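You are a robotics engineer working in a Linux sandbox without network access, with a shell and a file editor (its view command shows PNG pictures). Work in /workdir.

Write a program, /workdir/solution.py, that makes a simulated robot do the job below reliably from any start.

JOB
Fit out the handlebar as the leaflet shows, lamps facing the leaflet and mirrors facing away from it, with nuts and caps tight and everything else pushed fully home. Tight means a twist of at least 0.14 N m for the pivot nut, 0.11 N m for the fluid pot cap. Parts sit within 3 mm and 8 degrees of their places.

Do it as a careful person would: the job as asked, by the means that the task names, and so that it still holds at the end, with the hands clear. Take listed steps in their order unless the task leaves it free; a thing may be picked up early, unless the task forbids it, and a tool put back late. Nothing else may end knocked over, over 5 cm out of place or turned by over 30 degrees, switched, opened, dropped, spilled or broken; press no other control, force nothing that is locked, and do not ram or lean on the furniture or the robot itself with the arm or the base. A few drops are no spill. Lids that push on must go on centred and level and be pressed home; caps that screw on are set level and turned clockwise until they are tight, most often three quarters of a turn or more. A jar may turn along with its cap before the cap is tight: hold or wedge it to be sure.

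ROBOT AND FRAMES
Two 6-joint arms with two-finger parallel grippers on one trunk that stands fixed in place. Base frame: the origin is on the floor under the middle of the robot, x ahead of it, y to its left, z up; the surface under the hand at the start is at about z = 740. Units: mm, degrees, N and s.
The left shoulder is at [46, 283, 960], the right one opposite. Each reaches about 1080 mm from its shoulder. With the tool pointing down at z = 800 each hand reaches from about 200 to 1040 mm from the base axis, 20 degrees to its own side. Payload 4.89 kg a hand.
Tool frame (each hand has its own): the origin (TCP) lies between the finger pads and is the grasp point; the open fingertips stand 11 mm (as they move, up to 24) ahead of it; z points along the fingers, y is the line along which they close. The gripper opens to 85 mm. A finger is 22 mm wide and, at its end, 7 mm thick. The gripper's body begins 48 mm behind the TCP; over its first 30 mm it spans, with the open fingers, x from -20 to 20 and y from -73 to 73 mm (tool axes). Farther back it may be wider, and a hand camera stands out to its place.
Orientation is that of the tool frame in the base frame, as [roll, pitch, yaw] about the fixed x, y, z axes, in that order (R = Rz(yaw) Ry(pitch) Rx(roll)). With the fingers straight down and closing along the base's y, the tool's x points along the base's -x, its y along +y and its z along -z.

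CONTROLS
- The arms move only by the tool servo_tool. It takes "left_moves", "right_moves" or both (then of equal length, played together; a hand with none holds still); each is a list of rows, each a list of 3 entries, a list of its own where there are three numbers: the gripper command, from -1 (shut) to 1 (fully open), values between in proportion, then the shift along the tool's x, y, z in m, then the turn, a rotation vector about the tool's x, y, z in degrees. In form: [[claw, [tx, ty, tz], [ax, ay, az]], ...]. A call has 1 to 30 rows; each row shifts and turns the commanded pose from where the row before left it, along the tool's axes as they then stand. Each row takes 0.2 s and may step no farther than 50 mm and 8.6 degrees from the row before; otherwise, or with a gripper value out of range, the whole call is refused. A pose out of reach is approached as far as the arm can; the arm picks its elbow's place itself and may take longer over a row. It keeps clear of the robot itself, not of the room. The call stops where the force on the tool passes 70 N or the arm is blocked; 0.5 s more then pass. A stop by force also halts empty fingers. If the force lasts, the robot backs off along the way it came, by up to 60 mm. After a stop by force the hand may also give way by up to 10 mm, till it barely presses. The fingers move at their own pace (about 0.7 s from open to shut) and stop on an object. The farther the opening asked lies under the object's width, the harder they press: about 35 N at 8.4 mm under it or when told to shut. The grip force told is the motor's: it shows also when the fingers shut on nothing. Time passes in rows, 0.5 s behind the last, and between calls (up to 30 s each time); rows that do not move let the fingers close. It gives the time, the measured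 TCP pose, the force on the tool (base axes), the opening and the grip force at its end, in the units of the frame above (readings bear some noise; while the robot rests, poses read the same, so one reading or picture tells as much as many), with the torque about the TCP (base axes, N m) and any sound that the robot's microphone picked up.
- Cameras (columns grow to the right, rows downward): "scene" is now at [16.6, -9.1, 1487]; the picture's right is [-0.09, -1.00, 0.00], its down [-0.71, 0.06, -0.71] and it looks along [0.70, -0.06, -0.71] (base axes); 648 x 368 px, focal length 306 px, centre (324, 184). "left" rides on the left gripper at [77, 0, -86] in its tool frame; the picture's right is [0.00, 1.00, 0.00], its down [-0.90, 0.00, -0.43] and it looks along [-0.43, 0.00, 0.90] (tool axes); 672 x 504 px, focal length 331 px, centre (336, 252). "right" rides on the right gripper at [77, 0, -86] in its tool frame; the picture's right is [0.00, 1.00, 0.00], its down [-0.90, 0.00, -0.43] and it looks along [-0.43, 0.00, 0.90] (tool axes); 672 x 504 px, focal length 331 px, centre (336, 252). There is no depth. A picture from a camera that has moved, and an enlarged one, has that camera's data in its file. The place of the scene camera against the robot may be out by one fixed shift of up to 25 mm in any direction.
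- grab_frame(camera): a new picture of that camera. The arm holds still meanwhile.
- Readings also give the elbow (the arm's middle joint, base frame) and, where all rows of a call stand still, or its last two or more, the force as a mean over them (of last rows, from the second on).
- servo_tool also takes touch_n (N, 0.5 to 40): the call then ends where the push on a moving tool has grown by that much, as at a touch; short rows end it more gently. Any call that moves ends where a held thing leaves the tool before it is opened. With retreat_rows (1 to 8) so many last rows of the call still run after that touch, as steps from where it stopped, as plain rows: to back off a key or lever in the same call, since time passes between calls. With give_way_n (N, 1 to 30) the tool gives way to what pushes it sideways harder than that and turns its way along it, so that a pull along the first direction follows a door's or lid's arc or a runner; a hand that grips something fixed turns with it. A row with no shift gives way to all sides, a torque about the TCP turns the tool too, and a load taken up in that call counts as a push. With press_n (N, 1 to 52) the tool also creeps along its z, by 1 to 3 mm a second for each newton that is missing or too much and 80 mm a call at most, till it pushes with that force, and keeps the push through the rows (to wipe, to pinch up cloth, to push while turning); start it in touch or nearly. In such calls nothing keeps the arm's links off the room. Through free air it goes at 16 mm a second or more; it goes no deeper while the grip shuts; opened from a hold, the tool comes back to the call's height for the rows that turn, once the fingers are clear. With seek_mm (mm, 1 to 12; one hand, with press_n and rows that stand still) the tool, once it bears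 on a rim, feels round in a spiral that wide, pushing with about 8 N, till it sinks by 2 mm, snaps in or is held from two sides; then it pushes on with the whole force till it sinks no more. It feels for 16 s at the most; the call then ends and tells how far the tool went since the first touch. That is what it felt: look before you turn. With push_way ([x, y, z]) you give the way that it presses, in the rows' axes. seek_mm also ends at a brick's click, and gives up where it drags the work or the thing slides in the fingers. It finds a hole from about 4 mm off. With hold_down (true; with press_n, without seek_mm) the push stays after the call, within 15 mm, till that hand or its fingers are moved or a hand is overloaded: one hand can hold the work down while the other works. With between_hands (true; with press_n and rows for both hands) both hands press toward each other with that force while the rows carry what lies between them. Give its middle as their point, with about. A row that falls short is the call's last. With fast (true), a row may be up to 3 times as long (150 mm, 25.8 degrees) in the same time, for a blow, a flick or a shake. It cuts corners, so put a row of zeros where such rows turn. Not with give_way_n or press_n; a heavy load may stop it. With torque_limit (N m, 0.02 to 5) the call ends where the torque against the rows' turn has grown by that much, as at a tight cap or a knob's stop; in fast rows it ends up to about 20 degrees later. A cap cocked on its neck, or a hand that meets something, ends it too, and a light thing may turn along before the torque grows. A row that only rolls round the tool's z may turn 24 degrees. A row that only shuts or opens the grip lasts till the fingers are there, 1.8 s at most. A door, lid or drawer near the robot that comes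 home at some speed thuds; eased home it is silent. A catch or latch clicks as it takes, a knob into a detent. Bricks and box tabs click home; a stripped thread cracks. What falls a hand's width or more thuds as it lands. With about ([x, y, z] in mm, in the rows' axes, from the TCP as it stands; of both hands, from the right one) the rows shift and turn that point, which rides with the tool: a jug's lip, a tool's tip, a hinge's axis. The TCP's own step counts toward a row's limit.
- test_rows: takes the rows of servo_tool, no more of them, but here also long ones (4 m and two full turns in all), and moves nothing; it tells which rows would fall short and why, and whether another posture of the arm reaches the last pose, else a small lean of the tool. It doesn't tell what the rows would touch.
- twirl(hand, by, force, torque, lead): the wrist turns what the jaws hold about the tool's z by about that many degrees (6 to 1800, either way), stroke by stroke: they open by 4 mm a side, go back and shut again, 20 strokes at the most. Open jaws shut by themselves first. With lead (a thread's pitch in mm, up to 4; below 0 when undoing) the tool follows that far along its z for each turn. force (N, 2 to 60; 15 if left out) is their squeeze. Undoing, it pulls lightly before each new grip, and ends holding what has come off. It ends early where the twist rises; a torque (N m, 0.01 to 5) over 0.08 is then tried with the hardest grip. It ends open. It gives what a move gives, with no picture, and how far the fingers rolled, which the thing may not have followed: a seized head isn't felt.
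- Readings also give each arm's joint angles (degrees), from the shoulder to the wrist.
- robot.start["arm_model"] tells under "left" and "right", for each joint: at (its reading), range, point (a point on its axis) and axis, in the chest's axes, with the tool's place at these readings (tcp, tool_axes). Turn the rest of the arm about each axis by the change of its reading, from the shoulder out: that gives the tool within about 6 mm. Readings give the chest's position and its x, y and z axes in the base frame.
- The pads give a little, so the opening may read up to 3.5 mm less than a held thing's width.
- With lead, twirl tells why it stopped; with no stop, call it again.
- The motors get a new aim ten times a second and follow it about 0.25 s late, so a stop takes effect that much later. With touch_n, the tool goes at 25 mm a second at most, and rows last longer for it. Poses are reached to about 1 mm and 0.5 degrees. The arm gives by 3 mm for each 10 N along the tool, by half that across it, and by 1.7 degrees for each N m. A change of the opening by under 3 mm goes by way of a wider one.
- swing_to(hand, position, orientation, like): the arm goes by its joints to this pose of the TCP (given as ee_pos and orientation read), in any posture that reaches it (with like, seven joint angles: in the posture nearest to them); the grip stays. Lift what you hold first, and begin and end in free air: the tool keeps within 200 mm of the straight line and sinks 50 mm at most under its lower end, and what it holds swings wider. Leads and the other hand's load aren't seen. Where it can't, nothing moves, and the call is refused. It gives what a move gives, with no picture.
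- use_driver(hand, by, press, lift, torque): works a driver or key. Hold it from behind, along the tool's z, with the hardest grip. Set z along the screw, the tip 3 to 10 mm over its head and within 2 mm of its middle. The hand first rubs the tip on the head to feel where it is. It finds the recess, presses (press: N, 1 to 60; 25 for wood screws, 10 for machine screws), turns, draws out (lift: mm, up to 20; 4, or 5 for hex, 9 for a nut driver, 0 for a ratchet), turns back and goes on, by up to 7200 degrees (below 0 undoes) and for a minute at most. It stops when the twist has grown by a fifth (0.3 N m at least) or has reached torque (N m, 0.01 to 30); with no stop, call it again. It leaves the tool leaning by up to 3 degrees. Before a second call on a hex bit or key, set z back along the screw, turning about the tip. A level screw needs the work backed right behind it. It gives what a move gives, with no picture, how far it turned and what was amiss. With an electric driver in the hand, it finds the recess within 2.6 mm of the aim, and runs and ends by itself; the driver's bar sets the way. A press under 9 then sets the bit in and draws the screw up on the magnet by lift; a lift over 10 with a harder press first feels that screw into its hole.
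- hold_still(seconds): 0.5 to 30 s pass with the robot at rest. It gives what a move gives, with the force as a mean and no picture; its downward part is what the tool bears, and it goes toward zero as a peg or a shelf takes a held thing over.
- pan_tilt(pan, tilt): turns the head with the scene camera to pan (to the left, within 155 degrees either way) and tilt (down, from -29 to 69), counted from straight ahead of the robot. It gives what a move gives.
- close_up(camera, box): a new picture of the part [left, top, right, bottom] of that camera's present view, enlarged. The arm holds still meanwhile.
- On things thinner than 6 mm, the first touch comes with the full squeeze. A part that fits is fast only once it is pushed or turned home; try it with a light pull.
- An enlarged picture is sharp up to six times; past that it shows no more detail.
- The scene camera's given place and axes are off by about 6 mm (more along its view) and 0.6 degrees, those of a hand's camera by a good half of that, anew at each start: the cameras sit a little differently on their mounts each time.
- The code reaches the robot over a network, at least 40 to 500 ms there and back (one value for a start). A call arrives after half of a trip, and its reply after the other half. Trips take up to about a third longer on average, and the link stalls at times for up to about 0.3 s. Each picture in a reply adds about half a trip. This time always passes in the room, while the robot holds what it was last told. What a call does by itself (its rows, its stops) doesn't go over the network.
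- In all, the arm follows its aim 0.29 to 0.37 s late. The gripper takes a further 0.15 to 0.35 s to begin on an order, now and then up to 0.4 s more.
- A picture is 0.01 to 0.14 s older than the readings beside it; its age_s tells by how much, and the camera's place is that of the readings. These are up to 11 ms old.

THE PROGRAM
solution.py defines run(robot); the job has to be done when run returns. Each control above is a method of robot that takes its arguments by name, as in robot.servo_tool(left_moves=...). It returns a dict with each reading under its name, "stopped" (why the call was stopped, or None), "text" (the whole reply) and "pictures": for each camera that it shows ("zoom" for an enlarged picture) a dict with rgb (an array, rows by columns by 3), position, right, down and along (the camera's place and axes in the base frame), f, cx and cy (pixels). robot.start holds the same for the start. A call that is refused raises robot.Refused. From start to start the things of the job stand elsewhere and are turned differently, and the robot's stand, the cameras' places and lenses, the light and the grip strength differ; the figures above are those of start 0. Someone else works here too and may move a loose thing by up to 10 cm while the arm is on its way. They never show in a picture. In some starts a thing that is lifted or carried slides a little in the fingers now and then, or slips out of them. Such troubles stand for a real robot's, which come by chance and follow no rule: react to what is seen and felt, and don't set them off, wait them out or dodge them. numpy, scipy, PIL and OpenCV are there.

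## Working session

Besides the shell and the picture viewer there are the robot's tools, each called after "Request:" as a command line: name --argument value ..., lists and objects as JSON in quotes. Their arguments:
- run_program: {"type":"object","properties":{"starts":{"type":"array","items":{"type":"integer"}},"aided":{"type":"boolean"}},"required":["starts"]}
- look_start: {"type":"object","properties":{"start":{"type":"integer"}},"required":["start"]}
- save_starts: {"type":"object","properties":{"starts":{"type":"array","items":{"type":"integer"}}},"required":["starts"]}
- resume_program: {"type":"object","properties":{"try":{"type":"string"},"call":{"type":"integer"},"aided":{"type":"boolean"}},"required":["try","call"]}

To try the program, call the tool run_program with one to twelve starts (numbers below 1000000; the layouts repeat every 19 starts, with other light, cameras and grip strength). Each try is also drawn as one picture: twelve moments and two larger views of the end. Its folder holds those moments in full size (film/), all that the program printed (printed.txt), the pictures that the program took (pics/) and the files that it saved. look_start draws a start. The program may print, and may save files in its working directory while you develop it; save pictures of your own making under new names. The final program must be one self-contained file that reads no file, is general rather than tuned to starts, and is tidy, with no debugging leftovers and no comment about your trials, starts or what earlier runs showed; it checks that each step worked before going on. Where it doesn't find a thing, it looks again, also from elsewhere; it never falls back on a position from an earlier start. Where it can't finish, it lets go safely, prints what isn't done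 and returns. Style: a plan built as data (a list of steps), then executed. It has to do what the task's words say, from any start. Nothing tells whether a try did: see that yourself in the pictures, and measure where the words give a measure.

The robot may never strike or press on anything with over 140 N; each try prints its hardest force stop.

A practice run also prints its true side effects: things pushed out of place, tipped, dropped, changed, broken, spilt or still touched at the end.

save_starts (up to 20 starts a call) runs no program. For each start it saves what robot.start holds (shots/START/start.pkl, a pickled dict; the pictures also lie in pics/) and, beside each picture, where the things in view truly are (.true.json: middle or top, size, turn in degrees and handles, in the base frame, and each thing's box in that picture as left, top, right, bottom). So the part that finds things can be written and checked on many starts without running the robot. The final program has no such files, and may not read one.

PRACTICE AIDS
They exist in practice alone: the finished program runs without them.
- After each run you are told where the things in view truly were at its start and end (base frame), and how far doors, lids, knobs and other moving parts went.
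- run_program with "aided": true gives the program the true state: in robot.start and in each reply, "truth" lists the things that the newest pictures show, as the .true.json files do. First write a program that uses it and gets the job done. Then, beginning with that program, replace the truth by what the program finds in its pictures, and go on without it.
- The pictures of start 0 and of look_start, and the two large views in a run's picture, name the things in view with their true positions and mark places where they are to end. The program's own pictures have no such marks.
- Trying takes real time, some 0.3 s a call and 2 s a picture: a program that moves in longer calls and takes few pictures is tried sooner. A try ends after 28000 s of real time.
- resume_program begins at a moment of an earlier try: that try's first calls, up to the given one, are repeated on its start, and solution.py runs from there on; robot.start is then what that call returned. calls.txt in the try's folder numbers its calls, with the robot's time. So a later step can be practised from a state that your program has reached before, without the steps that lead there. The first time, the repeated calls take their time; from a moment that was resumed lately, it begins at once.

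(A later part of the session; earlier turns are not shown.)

```bash
cd /workdir; cat src/a_head.py src/b_vision.py
```

```text
"""Fit out the handlebar as its leaflet shows.

The bar and the parts are found by laying the outlines of simple solid models over the pictures.
Lengths are in mm, angles in degrees, forces in N. The bar's frame has its origin in the middle of
the tube, x toward the leaflet, y to the left along the tube and z up. Each part's frame lies
parallel to it when the part is fitted.
"""
import itertools
from contextlib import suppress
from dataclasses import dataclass
from functools import cached_property, lru_cache

import cv2
import numpy as np
from scipy.optimize import least_squares
from scipy.spatial import ConvexHull
from scipy.spatial.transform import Rotation

X, Y, Z = np.eye(3)


# ---------------------------------------------------------------- poses

def turn(axis, degrees):
    return Rotation.from_rotvec(np.radians(degrees) * np.asarray(axis, float)).as_matrix()


def turn_between(start, end):
    """The rotation vector, in degrees and in the axes of start, that leads from start to end."""
    return np.degrees(Rotation.from_matrix(start.T @ end).as_rotvec())


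def unit(vectors):
    vectors = np.asarray(vectors, float)
    return vectors / np.linalg.norm(vectors, axis=-1, keepdims=True)


class Pose:
    def __init__(self, p=(0, 0, 0), R=np.eye(3)):
        self.p, self.R = np.array(p, float), np.array(R, float)

    def __matmul__(self, other):
        return Pose(self.place(other.p), self.R @ other.R)

    def __add__(self, shift):
        return Pose(self.p + shift, self.R)

    def __sub__(self, shift):
        return Pose(self.p - shift, self.R)

    def place(self, points):
        return np.asarray(points) @ self.R.T + self.p

    def inverse(self):
        return Pose(-self.p @ self.R, self.R.T)

    def apart(self, other):
        """Distance and angle to another pose."""
        return np.linalg.norm(self.p - other.p), np.linalg.norm(turn_between(self.R, other.R))

    def toward(self, other, step):
        """The poses on the straight way to another, this one included, at most a step and 8.5 degrees apart."""
        distance, angle = self.apart(other)
        return [Pose(self.p + share * (other.p - self.p), self.R @ turn(turn_between(self.R, other.R), share))
                for share in np.linspace(0, 1, int(max(distance / step, angle / 8.5)) + 2)]


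# ---------------------------------------------------------------- solid models

# Each colour is a mix of red, green and blue in which it outshines what lies around it,
# and the level that the mix passes on a surface of that colour (white paper being 1, 1, 1).
COLOURS = {
    "black": ((-1 / 3, -1 / 3, -1 / 3), -0.55),
    "hollow": ((-1 / 3, -1 / 3, -1 / 3), -0.2),
    "pale": ((1 / 3, 1 / 3, 1 / 3), 0.45),
    "steel": ((-4, 0, 4), 0.03),
    "red": ((1, -1, 0), 0.15),
    "yellow": ((0, 1, -1), 0.12),
    "orange": ((1, 0, -1), 0.25),
    "blue": ((-1, 0, 1), 0.08),
}
LEVELS = np.array([level for _, level in COLOURS.values()])
PALE, STEEL = (list(COLOURS).index(colour) for colour in ("pale", "steel"))
BALL = unit([d for d in itertools.product((-1, 0, 1), repeat=3) if any(d)])


class Solid:
    """A convex body. One without a colour only hides what lies behind it."""

    def __init__(self, points, colour=None):
        hull = ConvexHull(points)
        self.points, self.colour = hull.points[hull.vertices], colour
        self.planes = np.unique(hull.equations.round(4), axis=0)
        self.faces, self.volume = hull.points[hull.simplices], hull.volume

    def skin(self, pitch):
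        """Points all over the surface, about this far apart."""
        points = []
        for face in self.faces:
            n = int(np.ptp(face, axis=0).max() / pitch * 1.5) + 1
            points.append(np.array([(i, j, n - i - j) for i in range(n + 1) for j in range(n + 1 - i)]) @ face / n)
        points = np.vstack(points)
        return np.vstack([self.points, points[np.unique((points // pitch), axis=0, return_index=True)[1]]])

    def hides(self, eye, points):
        """Which of the points this body hides from the eye (all in the body's frame)."""
        height = self.planes[:, :3] @ eye + self.planes[:, 3] + 0.3
        rate = (points - eye) @ self.planes[:, :3].T
        crossing = -height / np.where(abs(rate) < 1e-9, 1e-9, rate)
        enter = np.where(rate < 0, crossing, 0).max(axis=1)
        leave = np.where(rate >= 0, crossing, 1).min(axis=1)
        return enter < np.minimum(leave, 1)


def block(colour, xs, ys, zs, fillet=0.0):
    corners = np.array(list(itertools.product(*[(min(s) + fillet, max(s) - fillet) for s in (xs, ys, zs)])))
    return Solid((corners[:, None] + fillet * BALL).reshape(-1, 3), colour)


def lathed(colour, axis, centre, profile, flats=(0, 0)):
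    """A body of revolution from (height, radius) pairs; flats stretch it to a rounded rectangle."""
    angles = np.radians(np.arange(7.5, 360, 15))
    ring = np.c_[np.cos(angles), np.sin(angles)]
    across = np.delete(np.eye(3), np.argmax(abs(axis)), axis=0)
    rings = [(radius * ring + np.sign(ring) * flats) @ across + height * axis for height, radius in profile]
    return Solid(np.vstack(rings) + centre, colour)


def finger_solids(gap):
    """The pads, the links and the palm at this opening, in the tool frame."""
    tip, inner = finger_reach(gap), gap / 2 - 0.5

    def mirrored(corners, sides):
        return Solid([(front * x, side * y, z) for x, y, z in corners for front in (1, -1) for side in sides])

    pad = [(11.5, inner, tip + 0.5), (11.5, inner + 7.5, tip + 0.5), (11.5, inner, tip - 38),
           (11.5, inner + 8, tip - 38), (8, inner + 14, tip - 38), (8, inner + 12, tip - 19)]
    joint = [(14, inner, tip - 39), (14, inner + 12, tip - 39), (8, inner + 30, tip - 40), (8, inner + 33, tip - 50),
             (20, inner, tip - 54), (20, inner + 12, tip - 52)]
    link = [(20, inner, tip - 54), (20, inner + 12, tip - 52), (8, inner + 33, tip - 50),
            (20, 8, -90), (20, 22, -95), (8, 43 + 0.35 * gap, -90)]
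    knuckle = [(8, inner + 33, tip - 42), (8, inner + 25, tip - 48), (11, 35, -95)]
    knuckle += [(11, 62 + 0.12 * gap, z - 0.28 * gap) for z in (-58, -72)]
    palm = [(15, 16, -48), (20, 40, -62), (38, 40, -80), (38, 40, -150)]
    return [mirrored(palm, (1, -1))] + [mirrored(shape, (side,)) for shape in (pad, joint, link, knuckle)
                                        for side in (1, -1)]


def finger_reach(gap):
    """How far the fingertips stand ahead of the TCP at this opening."""
    return np.sqrt(57.15 ** 2 - (gap / 2 - 5) ** 2) - 32.8


# ---------------------------------------------------------------- pictures

HAND_CAMERA = Pose((77, 0, -86), turn(Y, -25.47) @ turn(Z, 90))


@dataclass
class Outline:
    """Points on the visible outline of a model."""
    points: np.ndarray
    normals: np.ndarray
    colours: np.ndarray


class View:
    """A picture of a hand's camera. Screens are (pose, solids) pairs of things that may be in the way."""

    def __init__(self, picture, tool, mount, gap):
        self.tool, self.mount, self.fingers, self.screens = tool, mount, finger_solids(gap), []
        self.f, self.centre = picture["f"], np.array([picture["cx"], picture["cy"]])
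        rgb = cv2.GaussianBlur(picture["rgb"].astype(np.float32), (0, 0), 0.8)
        self.height, self.width = rgb.shape[:2]
        unclipped = rgb[rgb.max(axis=2) < 253]
        light = unclipped.mean(axis=1)
        white = np.median(unclipped[light >= np.percentile(light, 75)], axis=0)
        balanced = np.where(rgb < 250, rgb / white, (rgb / white).max(axis=2, keepdims=True))
        self.mixes = np.array([balanced @ np.float32(mix) for mix, _ in COLOURS.values()])

    @property
    def camera(self):
        return self.tool @ self.mount

    def project(self, points):
        camera = self.camera
        local = (points - camera.p) @ camera.R
        return local[..., :2] / np.maximum(local[..., 2:], 1) * self.f + self.centre

    def covers(self, pixels, margin=4):
        return ((pixels > margin) & (pixels < (self.width - margin, self.height - margin))).all(axis=-1)

    def sample(self, colours, pixels):
        """The mix of each row's colour at that row's pixels."""
        values = np.zeros(pixels.shape[:2], np.float32)
        for colour in np.unique(colours):
            rows = colours == colour
            values[rows] = cv2.remap(self.mixes[colour], (pixels[rows] - 0.5).astype(np.float32), None,
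                                     cv2.INTER_LINEAR, borderMode=cv2.BORDER_REPLICATE)
        return values

    def hidden(self, points):
        hidden, camera = np.zeros(len(points), bool), self.camera
        for pose, solids in [(self.tool, self.fingers)] + self.screens:
            back = pose.inverse()
            eye, local = back.place(camera.p), back.place(points)
            for solid in solids:
                hidden |= solid.hides(eye, local)
        return hidden

    def outline(self, solids, pose, spacing=3.0, screened=True):
        """The model's outline as this camera would see it, a point every few pixels."""
        pieces = []
        for solid in (s for s in solids if s.colour):
            corners = pose.place(solid.points)
            pixels = self.project(corners)
            ring = cv2.convexHull(pixels.astype(np.float32), returnPoints=False)[:, 0]
            ring = np.append(ring, ring[0])
            sides = np.diff(pixels[ring], axis=0)
            run = np.append(0, np.cumsum(np.linalg.norm(sides, axis=1)))
            marks = np.linspace(0, run[-1], int(np.clip(run[-1] / spacing, 4, 300)), endpoint=False)
            side = np.searchsorted(run, marks, side="right") - 1
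            points = np.transpose([np.interp(marks, run, corners[ring, k]) for k in range(3)])
            pieces.append((points, unit(sides[side] @ [[0, -1], [1, 0]]),
                           np.full(len(marks), list(COLOURS).index(solid.colour))))
        points, normals, colours = (np.concatenate(column) for column in zip(*pieces))
        beside = points + 0.5 * normals @ self.camera.R[:, :2].T
        back = pose.inverse()
        eye, near, keep = back.place(self.camera.p), back.place(beside), np.ones(len(points), bool)
        for solid in solids:
            alike = np.array(list(COLOURS))[colours[keep]] == solid.colour
            keep[keep] = ~solid.hides(eye, np.where(alike[:, None], 2 * near[keep] - eye, near[keep]))
        if screened:
            keep &= self.covers(self.project(points))
        if screened and keep.any():
            keep[keep] = ~self.hidden(beside[keep])
        return Outline(points[keep], normals[keep], colours[keep])

    def edges(self, outline, reach):
        """For each outline point: how far out along its normal the picture has an edge, and how clear it is."""
        steps = np.arange(-reach - 1.5, reach + 1.6, 0.5)
        pixels = self.project(outline.points)[:, None] + steps[:, None] * outline.normals[:, None]
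        values = self.sample(outline.colours, pixels)
        drop, steps = values[:, :-4] - values[:, 4:], steps[2:-2]
        shiny = outline.colours == STEEL  # it may be lighter or darker than what lies beside it
        light = self.sample(np.full(shiny.sum(), PALE), pixels[shiny])
        drop[shiny] += abs(light[:, :-4] - light[:, 4:])
        before, middle, after = drop[:, :-2], drop[:, 1:-1], drop[:, 2:]
        peaks = np.where((middle >= before) & (middle > after), np.maximum(middle, 0), 0)
        best = np.argmax(np.minimum(peaks, 0.2) * np.exp(-(steps[1:-1] / reach) ** 2), axis=1)
        pick = np.arange(len(best)), best
        bend = np.minimum(before[pick] - 2 * middle[pick] + after[pick], -1e-6)
        offset = steps[1:-1][best] + np.clip(0.25 * (before[pick] - after[pick]) / bend, -0.25, 0.25)
        return offset, np.clip((peaks[pick] - 0.02) / 0.06, 0, 1)

    @lru_cache(maxsize=3)
    def edge_map(self, colour):
        """Per direction of the outward normal, how well each pixel lies near an edge of this colour (0 to 255)."""
        mix, level = self.mixes[colour], LEVELS[colour]
        slope = -np.dstack([cv2.Sobel(mix, -1, 1, 0), cv2.Sobel(mix, -1, 0, 1)]) / 4
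        size = np.linalg.norm(slope, axis=2) + 1e-6
        clear = np.clip((size - 0.02) / 0.08, 0, 1) * (cv2.dilate(mix, np.ones((5, 5))) > level)
        maps = []
        for angle in np.arange(16) * np.pi / 8:
            along = np.maximum(slope @ np.float32([np.cos(angle), np.sin(angle)]) / size, 0)
            maps.append(cv2.blur(np.uint8(255 * clear * along ** 6), (3, 3)))
        return np.array(maps)

    def lookup(self, image, points):
        """What an image of the picture's size holds where these points appear."""
        pixels = self.project(points).astype(int)
        return image[..., pixels[..., 1].clip(0, self.height - 1), pixels[..., 0].clip(0, self.width - 1)]

    def tinted(self, solids):
        """The pixels that have one of the model's colours."""
        colours = [list(COLOURS).index(colour) for colour in {solid.colour for solid in solids} if colour]
        return np.any([cv2.dilate(self.mixes[c], np.ones((7, 7))) > LEVELS[c] + 0.03 for c in colours], axis=0)

    def unexplained(self):
        """The pixels that show neither the fingers nor a thing that is known already."""
        image = np.ones((self.height, self.width), np.uint8)
        for pose, solids in [(self.tool, self.fingers)] + self.screens:
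            for solid in (s for s in solids if s.colour != "blue"):
                pixels = self.project(pose.place(solid.points)).clip(-5000, 5000).astype(np.int32)
                cv2.fillConvexPoly(image, cv2.convexHull(pixels), 0)
        return cv2.erode(image, np.ones((7, 7))) > 0

    def likeness(self, solids, pose, shifts):
        """A rough score for the model's outline at each of many shifts from the pose."""
        outline = self.outline(solids, pose, spacing=5, screened=False)
        pixels = self.project(outline.points[:, None] + shifts).astype(int)
        columns, rows = pixels[..., 0].clip(0, self.width - 1), pixels[..., 1].clip(0, self.height - 1)
        ways = np.round(np.arctan2(outline.normals[:, 1], outline.normals[:, 0]) * 8 / np.pi).astype(int) % 16
        scores = np.zeros(len(shifts))
        for colour in np.unique(outline.colours):
            own = outline.colours == colour
            scores += self.edge_map(colour)[ways[own, None], rows[own], columns[own]].sum(axis=0)
        return scores / 255 / max(len(ways), 1)

    def borne(self, outline):
        """How well the picture bears out each point of an outline, from 0 to 1."""
        offset, clear = self.edges(outline, 3)
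        inside = self.project(outline.points)[:, None] - np.array([[1.5], [3.0]]) * outline.normals[:, None]
        tinted = self.sample(outline.colours, inside).max(axis=1) > LEVELS[outline.colours]
        return clear * tinted * np.exp(-(offset / 2) ** 4)

    def witness(self, solids, pose):
        """The share of the model's outline that is in sight, and how well the picture bears it out.

        Each of the model's colours has to agree, and a glimpse of the model does not count in full.
        """
        outline = self.outline(solids, pose)
        if len(outline.points) < 8:
            return 0.0, 0.0
        borne = self.borne(outline)
        worst = ((np.bincount(outline.colours, borne) + 5 * borne.mean()) / (np.bincount(outline.colours) + 5)).min()
        seen = len(borne) / len(self.outline(solids, pose, screened=False).points)
        return seen, min(1, seen / 0.4) * (2 * borne.mean() + worst) / 3


def match(views, solids, pose):
    """How well the views show the model at this pose, from 0 to 1. Near and open views count most."""
    seen, scores = np.transpose([view.witness(solids, pose) for view in views])
    distances = np.array([view.camera.apart(pose)[0] for view in views])
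    return np.average(scores, weights=(seen + 1e-3) ** 2 / distances ** 4)


def evidence(views, solids, pose):
    """How much of what the views show the model explains at this pose, less what it claims in vain."""
    total = 0
    for view in views:
        own = refine([view], solids, pose, view.camera.R.T[:2], [], (3, 2), (1, 1))
        total += (view.borne(view.outline(solids, own)) - 0.5).sum()
    return total


def refine(views, solids, pose, shifts, turns, reaches=(6, 4, 3, 2, 2), trust=(5.0, 5.0)):
    """Move a model along and about the given axes until its outline lies on the edges in the views.

    trust tells by how many mm and degrees the given pose may be off.
    """
    freedom = np.array([np.r_[axis, 0, 0, 0] for axis in shifts] + [np.r_[0, 0, 0, axis] for axis in turns])
    stiffness = np.diag([trust[0] ** -2] * len(shifts) + [trust[1] ** -2] * len(turns))
    moved = np.zeros(len(freedom))
    for reach in reaches:
        slopes, offsets, weights = [], [], []
        for view in views:
            outline = view.outline(solids, pose)
            offset, clear = view.edges(outline, reach)
            pixels, arms = view.project(outline.points), outline.points - pose.p
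            nudged = [view.project(outline.points + f[:3] + np.cross(np.radians(f[3:]), arms)) for f in freedom]
            slopes.append(np.transpose([((n - pixels) * outline.normals).sum(axis=1) for n in nudged]))
            offsets.append(offset)
            weights.append(clear)
        slopes, offsets, weights = np.concatenate(slopes), np.concatenate(offsets), np.concatenate(weights)
        step = np.zeros(len(freedom))
        for scale in (1, 0.5, 0.25, 0.25):
            robust = 0.3 * weights / (1 + ((offsets - slopes @ step) / (scale * reach)) ** 2)
            step = np.linalg.solve(slopes.T * robust @ slopes + stiffness,
                                   slopes.T @ (robust * offsets) - stiffness @ moved)
        moved += step
        change = step @ freedom
        pose = Pose(pose.p + change[:3], turn(change[3:], 1) @ pose.R)
    return pose


def sweep(view, solids, poses, area, keep=4, pitch=2.5, tile=80):
    """Slide a model over an area, in each of the poses, and return the likeliest places."""
    grid = np.array([(x, y, 0) for x in np.arange(*area[:, 0], pitch) for y in np.arange(*area[:, 1], pitch)])
    grid = grid[view.covers(view.project(grid + poses[0].p), -40)]
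    centres = np.array([solid.points.mean(axis=0) for solid in solids if solid.colour])
    tinted = view.tinted(solids)
    masks = np.array([tinted, tinted & view.unexplained()])
    hits = []
    for pose in poses:
        shifts = grid[view.lookup(tinted, grid + pose.place(centres[0]))]
        shifts = shifts[view.covers(view.project(shifts + pose.place(centres.mean(axis=0))), 8)]
        shares = view.lookup(masks, shifts[:, None] + pose.place(centres)).mean(axis=2)
        shifts = shifts[(shares[0] > 0.65) & (shares[1] > 0.3)]
        tiles = (shifts // tile) @ (100, 1, 0)
        for number in np.unique(tiles):
            near = shifts[tiles == number]
            scores = view.likeness(solids, pose + near.mean(axis=0), near - near.mean(axis=0))
            hits.append((scores.max(), pose + near[scores.argmax()]))
    best = []
    for _, pose in sorted(hits, key=lambda hit: -hit[0]):
        if len(best) < keep and all(pose.apart(other)[0] > 8 or pose.apart(other)[1] > 25 for other in best):
            best.append(pose)
    return best


def calibrate(views, solids, pose):
    """Find how a hand's camera really sits, together with the pose of a model that it saw from several sides."""
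    spread = np.array([4, 4, 4, 0.4, 0.4, 0.4, 20, 20, 20, 5])

    def unpack(x):
        return HAND_CAMERA @ Pose(x[:3], turn(x[3:6], 1)), Pose(pose.p + x[6:9], turn(Z, x[9]) @ pose.R)

    def misses(x, marks):
        seat, model = unpack(x)
        result = [0.5 * x / spread]
        for view, (points, normals, edges, clear) in zip(views, marks):
            view.mount = seat
            result.append(clear * ((view.project(model.place(points)) - edges) * normals).sum(axis=1))
        return np.concatenate(result)

    x = np.zeros(10)
    for reach in (8, 3, 2):
        (seat, model), marks = unpack(x), []
        for view in views:
            view.mount = seat
            own = refine([view], solids, model, [X, Y, Z], [Z], (14, 10, 6, 3)) if reach > 3 else model
            outline = view.outline(solids, own)
            offset, clear = view.edges(outline, min(reach, 3))
            marks.append((own.inverse().place(outline.points), outline.normals,
                          view.project(outline.points) + offset[:, None] * outline.normals, clear))
        x = least_squares(misses, x, args=(marks,), loss="cauchy", f_scale=reach / 4, x_scale=spread).x
    misses(x, marks)
    return unpack(x)
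```

```bash
cd /workdir; cat src/c_models.py src/d_parts.py
```

```text
# ---------------------------------------------------------------- the things of the job

def bar_solids():
    solids = [lathed(None, Y, (0, 0, 0), [(-300, 11), (300, 11)]),
              lathed(None, Z, (0, 0, 0), [(-94, 20), (-15, 20)]),
              block(None, (-45, 0), (-9, 9), (-45, -28)),
              block("black", (-18.6, 18.6), (-29.6, 29.6), (-18.4, 8), 2),
              block("blue", (-54.4, 54.4), (-59.4, 59.4), (-100, -92), 1),
              block("black", (-14, 14), (-22, 22), (8, 27.5)),
              block("black", (47.2, 68.8), (-83.7, 83.7), (-29, -22.7), 1),
              block("black", (15, 52), (-11.6, 11.6), (-29, -22), 1),
              block("black", (48.3, 67.7), (-14.7, 14.7), (-23, -2.4)),
              block(None, (-62.8, -41.2), (-10.8, 10.8), (-34, -8))]
    for side in (1, -1):
        solids += [block("black", (-15.7, 15.7), (side * 62.3, side * 149.2), (-15.3, 12), 2),
                   block("black", (-10.8, 10.8), (side * 118.3, side * 137.8), (10, 28.5)),
                   block("black", (15, 69.7), (side * 114.2, side * 145.7), (-13.2, -6.5), 1),
                   block("black", (42.4, 69.8), (side * 140, side * 157.7), (-13.2, -6.5), 1),
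                   block("black", (48.3, 67.7), (side * 63.2, side * 80.8), (-23, -2.4)),
                   lathed("pale", Z, (0, side * 80, 0), [(12, 15), (27.3, 15), (28.3, 14)]),
                   lathed("pale", Z, (0, side * 80, 0), [(26, 9.6), (34.6, 9.6)])]
    return solids


def pod_solids(colour, button_xs, button_top):
    return [lathed("black", Y, (0, 0, 0), [(-16, 7.7), (-15, 8.7), (15, 8.7), (16, 7.7)], flats=(13.3, 13.3)),
            block(colour, button_xs, (-9.8, 9.8), (21.5, button_top), 1.2),
            block(None, (-25.5, -20), (-9, 9), (-11, 12))]


def grip_solids(side):
    return [lathed("black", side * Y, (0, 0, 0), [(-54, 16.3), (57, 16.3), (58, 15.3)]),
            lathed("black", side * Y, (0, 0, 0), [(-58, 19), (-57, 20), (-54, 20), (-53, 19)])]


def weight_solids(side):
    return [lathed("red", side * Y, (0, 0, 0), [(2, 15.3), (3, 15.8), (18.2, 15.8), (20.5, 12.8), (22.3, 6.6)]),
            lathed("black", side * Y, (0, 0, 0), [(2, 7.8), (-9.5, 7.8), (-10.5, 6.8)])]


def lever_solids(side):
    """The origin lies under the eye; the shaft is given by points (x, y, half width) on its middle line."""
    shaft = [(0, 0, 5.5), (-1.5, 16, 5.6), (-1.5, 30, 5.3), (2.5, 44, 5.5), (6.8, 60, 5.2), (5.7, 82, 5.1),
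             (3.9, 105, 4.9), (6.8, 126, 4.8), (11.2, 148, 4.3)]

    def disc(x, y, radius):
        return lathed("steel", Z, (x, side * y, 0), [(0, radius - 1), (1, radius), (11, radius), (12, radius - 1)])

    def bead(x, y, radius):
        profile = [(6 + way * height, share * radius) for height, share in ((2, 1), (4.3, 0.78), (6, 0.4))
                   for way in (1, -1)]
        return lathed("steel", Z, (x, side * y, 0), profile).points

    links = [Solid(np.vstack([bead(*one), bead(*two)]), "steel") for one, two in zip(shaft, shaft[1:])]
    return [disc(0, 0, 10.3), disc(*shaft[-1][:2], 7.4)] + links


def nut_solids():
    return [lathed("yellow", Z, (0, 0, 0), [(5.2, 9), (6.2, 9.9), (19.3, 9.9), (20.3, 8.9)]),
            lathed("yellow", Z, (0, 0, 0), [(0, 6.8), (7, 6.8)])]


def cap_solids():
    return [lathed("black", Z, (0, 0, 0), [(0, 15), (1, 15.6), (12.7, 15.6), (13.7, 14.6)]),
            lathed("hollow", Z, (0, 0, 0), [(-0.2, 10.4), (0, 10.4)])]


def peg(half_x, half_y, top):
    """Parts that plug in have their origin at the end of the peg."""
    return block(None, (-half_x, half_x), (-half_y, half_y), (0, top))


def key_solids():
    return [block("blue", (-3.8, 3.8), (-12, 12), (23.5, 47), 3), peg(2, 4.5, 24)]


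def display_solids():
    return [block("black", (-24.4, 24.4), (-39.5, 39.5), (12.2, 31.9), 3.5),
            block("pale", (-11, 21.3), (-35.7, 35.7), (31, 32.2)), peg(5, 12, 13)]


def indicator_solids():
    return [block("black", (-10.3, 2.6), (-15.3, 15.3), (23.1, 47.5), 3),
            block("orange", (1.9, 12.7), (-14.3, 14.3), (24.8, 45.2), 3),
            block("orange", (-6.3, 9.2), (-12.2, 12.2), (44, 48.1), 1), peg(6, 4, 24)]


def headlamp_solids():
    return [lathed("black", X, (0, 0, 50), [(-18.1, 19.5), (-16.6, 21.5), (15, 24.6)]),
            lathed(None, X, (0, 0, 50), [(16.5, 25.5), (21.2, 25.5)]), peg(5, 9, 27)]


def mirror_solids():
    stalk = [lathed(None, Z, foot, [(0, 3.6), (1, 3.6)]).points for foot in ((0, 0, 40), (4, 0, 122))]
    head = [(-2.4, 22.3), (-1.4, 24.3), (9.7, 24.3), (12.7, 20.3)]
    return [block("black", (-9, 9), (-8.7, 8.7), (14.2, 42), 2), Solid(np.vstack(stalk), "black"),
            lathed("black", X, (0, 0, 149), head, flats=(23.4, 6.4)), peg(6, 4, 15)]


DOWN = np.diag([-1.0, 1.0, -1.0])  # the tool with its fingers down and its camera toward the robot
TABLE = -100.0  # the height of the table top in the bar's frame
BAR = bar_solids()
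LEAFLET = [Solid([(x, y, z) for x, z in ((135, -80), (235, 170), (400, 170), (400, -80)) for y in (-270, 270)])]
HOVER = 15  # the gap between a part and its first touch when it is lined up


def outward(side):
    """The tool with its fingers down, closing across the bar, and its camera toward that side."""
    return turn(Z, -90 * side) @ DOWN


@dataclass(eq=False)
class Grasp:
    tool: Pose  # in the part's frame
    width: float
    cost: float  # how far it is from the handiest grasp of its part


def pinches(point, width, bite, tool, cost=0, firm=False):
    """All grasps that close on a point along the given tool's y.

    The fingertips go a bite beyond the point. Unless the grasp has to be firm, they may also go less far,
    or take it with a corner only.
    """
    grasps, holds = [], [(0, bite, 0)] + ([] if firm else [(0, bite - 4, 32), (9.5, 1, 80), (-9.5, 1, 80)])
    for pitch, flip, (aside, depth, extra) in itertools.product(range(-165, 181, 15), (0, 180), holds):
        R = tool @ turn(Y, pitch) @ turn(Z, flip)
        grasps.append(Grasp(Pose(point + R @ (aside, 0, depth - finger_reach(width)), R), width,
                            cost + abs(pitch) + flip / 6 + extra))
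    return grasps


@dataclass
class Thread:
    pitch: float
    angle: float  # from being set on until tight
    torque: float
    lift: float  # how high over its home the part stands when it is set on


@dataclass(eq=False)
class Part:
    name: str
    side: int  # 1 if the left hand fits it, -1 if the right one does
    solids: list
    grasps: list
    home: Pose
    way: np.ndarray  # the direction in which it goes on
    run: float  # from its first touch to its home
    height: float  # of its origin over the table as it is laid out
    on_stand: bool = True
    snaps: bool = True
    axis: np.ndarray = None  # about which it looks the same after every step
    step: int = 15
    thread: Thread = None
    handles: list = ()  # grasps in which the other hand can pass it over
    pose: Pose = None  # where it was last seen
    lost: bool = False  # it has to be searched for
    fitted: bool = False

    @cached_property
    def points(self):
        points = np.vstack([solid.points for solid in self.solids])
        return points[ConvexHull(points).vertices]

    @cached_property
    def skin(self):
        return np.vstack([solid.skin(10) for solid in self.solids])

    @cached_property
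    def middle(self):
        return np.average([solid.points.mean(axis=0) for solid in self.solids], axis=0,
                          weights=[solid.volume for solid in self.solids])

    @cached_property
    def spins(self):
        """The turns that leave the part looking the same."""
        if self.axis is None:
            return [Pose()]
        return [Pose(R=turn(self.axis, angle)) for angle in range(0, 360, self.step)]

    def depth(self, downs):
        """How high the middle is when the part stands on the table with these directions down."""
        return ((self.points - self.middle) @ np.transpose(downs)).max(axis=0)

    def standing(self, down):
        R = Rotation.align_vectors([-Z], [down])[0].as_matrix()
        return Pose(Z * (TABLE + self.depth(down)) - R @ self.middle, R)

    @cached_property
    def rests(self):
        """The ways in which the part can lie on the table: those from which any small tilt lifts its middle."""
        downs = []
        for down in sorted(ConvexHull(self.points).equations[:, :3], key=self.depth):
            tilted = unit(down + np.vstack([0.15 * BALL, 0.35 * BALL]))
            if (self.depth(tilted) > self.depth(down) - 0.1).all() and all(
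                    spin.place(down) @ other < 0.9 for other in downs for spin in self.spins):
                downs.append(down)
        return [self.standing(down) for down in downs]

    def short(self, pose):
        """How far the part is from its home, along its way."""
        return (self.home.p - pose.p) @ self.way

    def started(self, pose):
        """Whether the part is on its way home, between its hovering place and its seat."""
        short = self.short(pose)
        return -5 < short < self.run + HOVER + 5 and (self.home - short * self.way).apart(pose)[0] < 15

    def seen_near(self, view, pose):
        """Where a view shows the part, which is at this pose on the bar or has not come quite so far."""
        poses = [refine([view], self.solids, pose - back * self.way, [4 * self.way, X, Y, Z], 2 * np.eye(3),
                        (4, 3, 2), (0.5, 0.5)) for back in (0, 4, 8)]
        return poses[np.argmax([match([view], self.solids, each) - 0.03 * n for n, each in enumerate(poses)])]

    def fan(self, pose, limit):
        """The pose in all headings up to the limit, in steps fine enough for a search."""
        if len(self.spins) > 2 and abs(pose.R[2] @ self.axis) > 0.95:
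            return [pose]
        step = min(np.degrees(5.5 / np.linalg.norm((self.points - self.middle) @ pose.R[:2].T, axis=1).max()), 15)
        return [Pose(R=turn(Z, step * n)) @ pose for n in range(-round(limit / step), round(limit / step) + 1)]

    def laid_out(self):
        return self.fan(Pose(Z * (TABLE + self.height) - self.middle * (1, 1, 0)), 15 if self.on_stand else 45)

    def all_fans(self):
        """Every way in which the part may lie, with its middle over the origin, in groups of like poses."""
        return [self.laid_out()] + [self.fan(Pose(R=turn(Z, heading)) @ rest, 45)
                                    for rest in self.rests for heading in range(0, 360, 90)]


def catalogue():
    """The first pinches of each part are the usual ones; the others serve when it has fallen over."""
    parts = [
        Part("key", 1, key_solids(), pinches((0, 0, 37), 8, 9, outward(1)) + pinches((0, 0, 36), 24, 6, DOWN, 40),
             Pose((-52, 0, -26)), -Z, 18, 6, axis=Z, step=180),
        Part("display", -1, display_solids(),
             pinches((0, 0, 24), 50, 5, outward(-1)) + pinches((0, 0, 22), 79, 6, DOWN, 40),
             Pose((0, 0, 15.5)), -Z, 12, 6),
        Part("headlamp", 1, headlamp_solids(),
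             pinches((1.5, 0, 50), 39, 6, outward(1)) + pinches((10, 0, 50), 50, 6, DOWN, 40),
             Pose((58, 0, -16)), -Z, 14, 6),
    ]
    pods = {1: pod_solids("yellow", (-11.9, 3.6), 26.7), -1: pod_solids("red", (-11, 7.8), 30.1)}
    for word, side in (("left", 1), ("right", -1)):
        tool, out = outward(side), side * Y
        parts += [
            Part(f"{word} switch pod", side, pods[side],
                 pinches((-2, 0, 0), 47.5, 12, tool) + pinches((0, 0, 0), 32, 12, DOWN, 40),
                 Pose(166 * out), -out, 150, 22, on_stand=False),
            Part(f"{word} grip", side, grip_solids(side), pinches((0, 0, 0), 32, 11, tool),
                 Pose(240 * out), -out, 118, 24, snaps=False, axis=Y),
            Part(f"{word} weight", side, weight_solids(side), pinches(14 * out, 32, 5, tool),
                 Pose(298 * out), -out, 13, 24, axis=Y),
            Part(f"{word} lever", side, lever_solids(side), pinches((0, 0, 7), 20.8, 5, tool),
                 Pose((56, side * 128, -6)), -Z, 21, 9, snaps=False,
                 handles=[grasp for x, y in ((5.7, 80), (4.5, 110)) for roll, width in ((0, 11), (90, 12))
                          for grasp in pinches((x, side * y, 6), width, 3.5, turn(Y, roll) @ tool, firm=True)]),
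            Part(f"{word} nut", side, nut_solids(), pinches((0, 0, 14), 20, 7, tool),
                 Pose((56, side * 128, 6)), -Z, 9, 0, on_stand=False, snaps=False, axis=Z,
                 thread=Thread(1.0, 2170, 0.22, 6)),
            Part(f"{word} cap", side, cap_solids(), pinches((0, 0, 9), 31.1, 6, tool),
                 Pose((0, side * 80, 28)), -Z, 7, 0, on_stand=False, snaps=False, axis=Z,
                 thread=Thread(1.25, 1060, 0.18, 3.7)),
            Part(f"{word} indicator", side, indicator_solids(),
                 pinches((1, 0, 36), 24, 8, tool) + pinches((-2, 0, 36), 30.6, 6, DOWN, 40),
                 Pose((58, side * 72, -14)), -Z, 12, 6),
            Part(f"{word} mirror", side, mirror_solids(),
                 pinches((-0.4, 0, 28.6), 18, 6, turn(Y, -40) @ DOWN) + pinches((0, 0, 28.6), 18, 6, tool, 40),
                 Pose((0, side * 128, 15)), -Z, 14, 6, handles=pinches((3, 0, 102), 7.2, 3.5, DOWN, firm=True)),
        ]
    return {part.name: part for part in parts}
```

```bash
cd /workdir; cat src/e_hand.py src/f_grasps.py
```

```text
# ---------------------------------------------------------------- a hand

WORKPLACE = Pose((700, 0, 740 - TABLE))  # stands in for the bar's frame until the bar has been seen
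LOOK = Pose((-20, 0, -85))  # from a grasp to the pose from which the camera sees the part best
BACK = Pose((0, 0, -45))  # from a grasp to where the fingers are clear of the part
WIDE_OPEN = 85
ZOOM_BOX = [202, 151, 470, 353]
STIFFNESS = 2.6  # of the arm, in N per mm


class Trouble(Exception):
    """Something did not go as it should."""


class Hand:
    """An arm with its gripper and camera. Its poses and forces are in the bar's frame."""

    def __init__(self, robot, name, side):
        self.robot, self.name, self.side = robot, name, side
        self.frame, self.mount, self.sounds, self.opening = WORKPLACE, HAND_CAMERA, "", WIDE_OPEN
        self.read(robot.start)
        self.aim = self.pose

    def read(self, reply):
        R = Rotation.from_euler("xyz", reply[f"{self.name}_orientation"], degrees=True).as_matrix()
        self.pose = self.frame.inverse() @ Pose(reply[f"{self.name}_ee_pos"], R)
        self.force = np.array(reply[f"{self.name}_force"]) @ self.frame.R
        self.gap, self.stopped = reply[f"{self.name}_finger_gap"], reply["stopped"] or ""
        self.sounds += str(reply.get("heard") or "")

    def rebase(self, bar, views=()):
        """Count from this newly measured pose of the bar."""
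        back = bar.inverse()
        self.frame, self.pose, self.aim = self.frame @ bar, back @ self.pose, back @ self.aim
        for view in views:
            view.tool = back @ view.tool

    def look(self, zoom=False):
        if zoom:
            picture = self.robot.close_up(camera=self.name, box=ZOOM_BOX)["pictures"]["zoom"]
        else:
            picture = self.robot.grab_frame(camera=self.name)["pictures"][self.name]
        return View(picture, self.pose, self.mount, self.gap)

    def row(self, shift=(0, 0, 0), spin=(0, 0, 0)):
        return [float(np.clip(2 * self.opening / WIDE_OPEN - 1, -1, 1)),
                [float(x) / 1000 for x in shift], [float(x) for x in spin]]

    def rows(self, start, end, step):
        poses = start.toward(end, step)
        return [self.row((two.p - one.p) @ one.R, turn_between(one.R, two.R)) for one, two in zip(poses, poses[1:])]

    def servo(self, rows, **options):
        for first in range(0, len(rows), 30):
            self.read(self.robot.servo_tool(**{f"{self.name}_moves": rows[first:first + 30]}, **options))
            if self.stopped:
                break

    def move(self, *legs, step=45):
        """Go through free air from pose to pose; a leg may be a pair of a pose and its own step length."""
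        rows = []
        for leg in legs:
            target, length = leg if isinstance(leg, tuple) else (leg, step)
            rows += self.rows(self.aim, target, length)
            self.aim = target
        self.servo(rows + [self.row()])
        distance, angle = self.pose.apart(self.aim)
        if self.stopped or distance > 15 or angle > 6:
            self.aim = self.pose
            raise Trouble(self.stopped or "the arm fell short of its aim")
        share = 1 if distance > 3 else 0.5  # a small miss is partly the arm's own scatter
        self.aim = Pose(self.aim.p + share * (self.pose.p - self.aim.p),
                        self.aim.R @ turn(turn_between(self.aim.R, self.pose.R), share))

    def feel(self, target, touch=6, step=5):
        """Go straight toward a pose, but stop at a touch."""
        start = self.aim
        self.servo(self.rows(start, target, step), touch_n=touch)
        way = unit(target.p - start.p + 1e-9)
        self.aim = Pose(target.p + way * ((self.pose.p - target.p) @ way), target.R) if self.stopped else target

    def press(self, force, way, **options):
        """Push with this force; the aim is then as far ahead of the tool as the arm has given."""
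        self.servo([self.row()] * 3, press_n=force, push_way=[float(x) for x in way @ self.aim.R], **options)
        self.aim = self.pose + way * max(0, -self.force @ way) / STIFFNESS

    def unload(self, way):
        for _ in range(3):
            load = -self.force @ way
            if load < 4:
                break
            target = self.aim - way * load / STIFFNESS
            self.servo(self.rows(self.aim, target, 3))
            self.aim = target

    def jaws(self, opening):
        if opening != self.opening:
            self.opening = opening
            self.servo([self.row()])

    def holds(self, grasp):
        return self.opening == 0 and abs(self.gap - grasp.width) < 3.5

    def let_go(self, spare):
        """Open the fingers by so much, if they are shut, and draw them back."""
        if self.opening == 0:
            self.jaws(self.gap + spare)
        self.move((self.aim @ BACK, 12), (self.aim @ LOOK, 25))

    def twirl(self, angle, thread):
        """Turn what is between the fingers by this angle at most, and tell whether it has come tight."""
        turned = 0
        while abs(angle - turned) > 30:
            by = float(np.clip(angle - turned, -720, 720))
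            tighten = {"torque": thread.torque} if by > 0 else {}
            reply = self.robot.twirl(hand=self.name, by=by, force=15 if by > 0 else 40,
                                     lead=thread.pitch * np.sign(by), **tighten)
            self.read(reply)
            self.aim, self.opening = self.pose, self.gap
            turned += np.sign(by) * abs(reply["fingers rolled"])
            if "twist" in self.stopped or abs(reply["fingers rolled"]) < 10:
                break
        return "torque asked for" in self.stopped


def twist(R):
    """How far a tool is turned about its own z, counted from DOWN."""
    _, _, z, w = Rotation.from_matrix(DOWN.T @ R).as_quat(canonical=True)
    return np.degrees(2 * np.arctan2(z, w))


def tilt(R):
    return np.degrees(np.arccos(np.clip(-R[2, 2], -1, 1)))


def station(target, distance, elevation, heading=0):
    """The pose of a tool whose camera looks at the target from this distance."""
    camera = turn(Z, heading) @ turn(Y, elevation - 90) @ DOWN @ turn(Z, 90)
    return Pose(target - distance * camera[:, 2], camera) @ HAND_CAMERA.inverse()


# ---------------------------------------------------------------- choosing grasps

LIFT = 25  # frees any part from its stand
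SPARE, LET_GO = 14, 7  # how much wider than a part the fingers open to take it and to leave it
MAX_TILT = 61
MEETING = np.array([-140, 0, 130])  # where one hand passes a part to the other


def gripper_solids(opening):
    """The fingers, then the palm, the camera and the wrist, in the tool frame."""
    palm, *fingers = finger_solids(min(opening, WIDE_OPEN))
    return fingers + [palm, block(None, (35, 102), (-24, 24), (-125, -72)),
                      lathed(None, Z, (0, 0, 0), [(-300, 55), (-150, 48)])]


@lru_cache
def gripper_skin(opening):
    return np.vstack([solid.skin(pitch) for solid, pitch in zip(gripper_solids(opening), [4] * 2 + [7] * 6 + [12] * 3)])


def gripper_at(tools, opening):
    return np.vstack([tool.place(gripper_skin(round(opening))) for tool in tools])


def room(points, things, enough=6.0):
    """How near the points come to any of the things, given as (pose, solids) pairs."""
    for pose, solids in things:
        local = pose.inverse().place(points)
        local = local[within(local, np.vstack([solid.points for solid in solids]), enough)]
        for solid in solids:
            near = local[within(local, solid.points, enough)]
            if len(near):
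                enough = min(enough, (near @ solid.planes[:, :3].T + solid.planes[:, 3]).max(axis=1).min())
    return enough


def within(points, others, margin):
    return ((points > others.min(axis=0) - margin) & (points < others.max(axis=0) + margin)).all(axis=1)


def approach(tool):
    """Poses along the way to and from a grasp."""
    return [tool, tool @ Pose(BACK.p / 2), tool @ BACK, tool @ LOOK]


def way_over(start, end, things, skin, least):
    """The corners of the lowest way on which these points, riding with the tool, keep clear of the things.

    The wrist never turns the long way round.
    """
    for height in range(least, 320, 20):
        up, over = (pose + Z * max(0, height - pose.p[2]) for pose in (start, end))
        corners = [up] + [Pose((up.p + over.p) / 2, DOWN)] * int(abs(twist(up.R) - twist(over.R)) > 150) + [over]
        swept = (pose.place(skin) for one, two in zip(corners, corners[1:]) for pose in one.toward(two, 25))
        if all(points[:, 2].min() > TABLE + 60 and room(points, things, 20) >= 20 for points in swept):
            break
    return corners


def awkwardness(side, tool, max_tilt=MAX_TILT):
    """How hard it is for that side's arm to hold its tool like this; its wrist cannot go far beyond the bar."""
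    if tilt(tool.R) > max_tilt or abs(twist(tool.R)) > 135 or tool.place((0, 0, -330))[0] > 100:
        return np.inf
    return tilt(tool.R) + 0.1 * abs(twist(tool.R) - twist(outward(side)))


def lowest(tool, openings):
    """The height over the table of the gripper's lowest point at these openings."""
    return min((gripper_skin(round(opening)) @ tool.R[2]).min() for opening in openings) + tool.p[2] - TABLE


def can_take(pose, grasp):
    tool = pose @ grasp.tool
    return tilt(tool.R) <= MAX_TILT and lowest(tool, (grasp.width, grasp.width + SPARE)) > 1


def can_fit(part, grasp, things):
    """Whether the part can be brought home in this grasp. What is screwed on must be held along its axis."""
    tool = part.home @ grasp.tool
    if awkwardness(part.side, tool) == np.inf or (part.thread and grasp.cost > 0):
        return False
    path = approach(tool) + [tool - part.way * part.run * share for share in (0.3, 0.6, 1)]
    return room(gripper_at(path, grasp.width + LET_GO), things + [(part.home, part.solids)], 1) > 0.5


def drop_poses(part, grasp):
    """For each way of lying that this grasp can give the part: its number, a cost and the pose to let go in."""
    drops = []
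    for (number, rest), spin in itertools.product(enumerate(part.rests), part.spins):
        tool = rest @ spin @ grasp.tool
        if tilt(tool.R) <= MAX_TILT:
            fall = max(0, 0.5 - lowest(tool, [grasp.width, grasp.width + LET_GO]))
            if fall < 6:
                drops.append((number, 15 * fall + tilt(tool.R), rest @ spin + Z * fall))
    return drops


def detours(part, things):
    """For each way of lying, how often the part must still be laid down before it can be fitted."""
    usable = [[grasp for grasp in part.grasps if any(can_take(rest @ spin, grasp) for spin in part.spins)]
              for rest in part.rests]
    counts = [0 if any(can_fit(part, grasp, things) for grasp in grasps) else np.inf for grasps in usable]
    leads = [{number for grasp in grasps for number, _, _ in drop_poses(part, grasp)} for grasps in usable]
    for _ in range(3):
        counts = [min([count] + [1 + counts[number] for number in lead]) for count, lead in zip(counts, leads)]
    return counts


def cheapest(options, room_for):
    """The cheapest of the (cost, ...) options, where a tight fit costs extra and none at all is out."""
    best = None
    for cost, *option in sorted(options, key=lambda option: option[0]):
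        if cost >= (best[0] if best else np.inf):
            break
        space = room_for(*option)
        if space > 1 and (not best or cost + 10 * (6 - space) < best[0]):
            best = cost + 10 * (6 - space), *option
    return best


def choose_meeting(part, handle, things):
    """For a part that the other hand holds by this handle: a cost, a pose in the air and its own hand's grasp there."""
    options = []
    for grasp in part.grasps:
        own, other = -grasp.tool.R[:, 2], -handle.tool.R[:, 2]
        if own @ other < 0.6 and awkwardness(part.side, part.home @ grasp.tool) < np.inf:
            level = Rotation.align_vectors([Y * part.side], [own - other])[0].as_matrix()
            for roll in range(0, 360, 15):
                pose = Pose(MEETING, turn(Y, roll) @ level) @ Pose(-(grasp.tool.p + handle.tool.p) / 2)
                tools = {part.side: pose @ grasp.tool, -part.side: pose @ handle.tool}
                strain = sum(awkwardness(side, tool, 95) + abs(twist(tool.R)) for side, tool in tools.items())
                options.append((grasp.cost + strain / 2, pose, grasp))

    @lru_cache
    def room_for(grasp):
        gaps = [room(gripper_at(approach(one.tool), one.width + SPARE), [(two.tool, gripper_solids(two.width))], 18)
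                for one, two in ((grasp, handle), (handle, grasp))]
        return min(gaps) - 12 if can_fit(part, grasp, things) else 0

    return cheapest(options, lambda _, grasp: room_for(grasp))


def choose_grasp(part, things, failed):
    """The side of the hand that is to take the part as it lies, and a grasp unlike those that have failed.

    Best is a grasp in which it can be fitted, next one in which it can be laid down better, and last a handle.
    Round parts are spun to suit.
    """
    def best(side, grasps, cost_of, test=lambda grasp: True):
        options, cost_of, test = [], lru_cache(None)(cost_of), lru_cache(None)(test)
        for pose, grasp in itertools.product([part.pose @ spin for spin in part.spins], grasps):
            if can_take(pose, grasp):
                tool = pose @ grasp.tool
                repeats = sum(distance < 8 and angle < 25 for distance, angle in map(tool.apart, failed))
                options.append((cost_of(grasp) + awkwardness(side, tool) + 25 * repeats ** 2, side, pose, grasp))
        return cheapest(options, lambda _, pose, grasp: room_for(pose, grasp) if test(grasp) else 0)

    def room_for(pose, grasp):
        tool = pose @ grasp.tool
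        path = approach(tool) + [tool + LIFT * Z, tool @ BACK + LIFT * Z]
        return min(room(gripper_at(path, grasp.width + SPARE), things),
                   3 * room(gripper_at(path[:3], grasp.width + SPARE), [(pose, part.solids)], 2))

    choice = best(part.side, part.grasps, lambda grasp: grasp.cost, lambda grasp: can_fit(part, grasp, things))
    if not choice:
        counts = detours(part, things)
        choice = best(part.side, part.grasps, lambda grasp: 0.2 * grasp.cost + min(
            [np.inf] + [300 * counts[number] + cost for number, cost, _ in drop_poses(part, grasp)]))
    if not choice:
        choice = best(-part.side, part.handles, lambda grasp: (choose_meeting(part, grasp, things) or [np.inf])[0])
    if not choice:
        raise Trouble("the fingers cannot get at it")
    _, side, part.pose, grasp = choice
    return side, grasp


def choose_drop(part, grasp, things, stands, area):
    """A free spot within the area, and a pose in which to leave the held part there for a better grasp."""
    counts, options = detours(part, things), []
    spots = [np.array([x, y, 0]) for x in np.arange(*area[:, 0], 20) for y in np.arange(*area[:, 1], 20)]
    drops = [(300 * counts[number] + cost, pose) for number, cost, pose in drop_poses(part, grasp)]
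    for (cost, pose), heading in itertools.product(sorted(drops, key=lambda drop: drop[0])[:3], range(0, 360, 30)):
        pose = Pose(R=turn(Z, heading)) @ pose
        cost += awkwardness(part.side, pose @ grasp.tool) + 0.2 * min(pose.apart(s)[1] for s in part.spins)
        options += [(cost + 0.2 * np.linalg.norm(spot - part.pose.p), pose + spot) for spot in spots]

    def room_for(pose):
        shadow = pose.place(part.skin) * (1, 1, 0) + Z * (TABLE + 5)
        overhead = np.vstack([shadow + Z * height for height in (0, 40, 80, 100)])
        if not within(shadow[:, :2], area, 0).all() or room(shadow, stands, 8) < 8 or room(overhead, things, 22) < 22:
            return 0
        return room(gripper_at(approach(pose @ grasp.tool), grasp.width + SPARE), things + stands)

    choice = cheapest(options, room_for)
    if not choice:
        raise Trouble("there is no room to lay it down")
    return choice[1]
```

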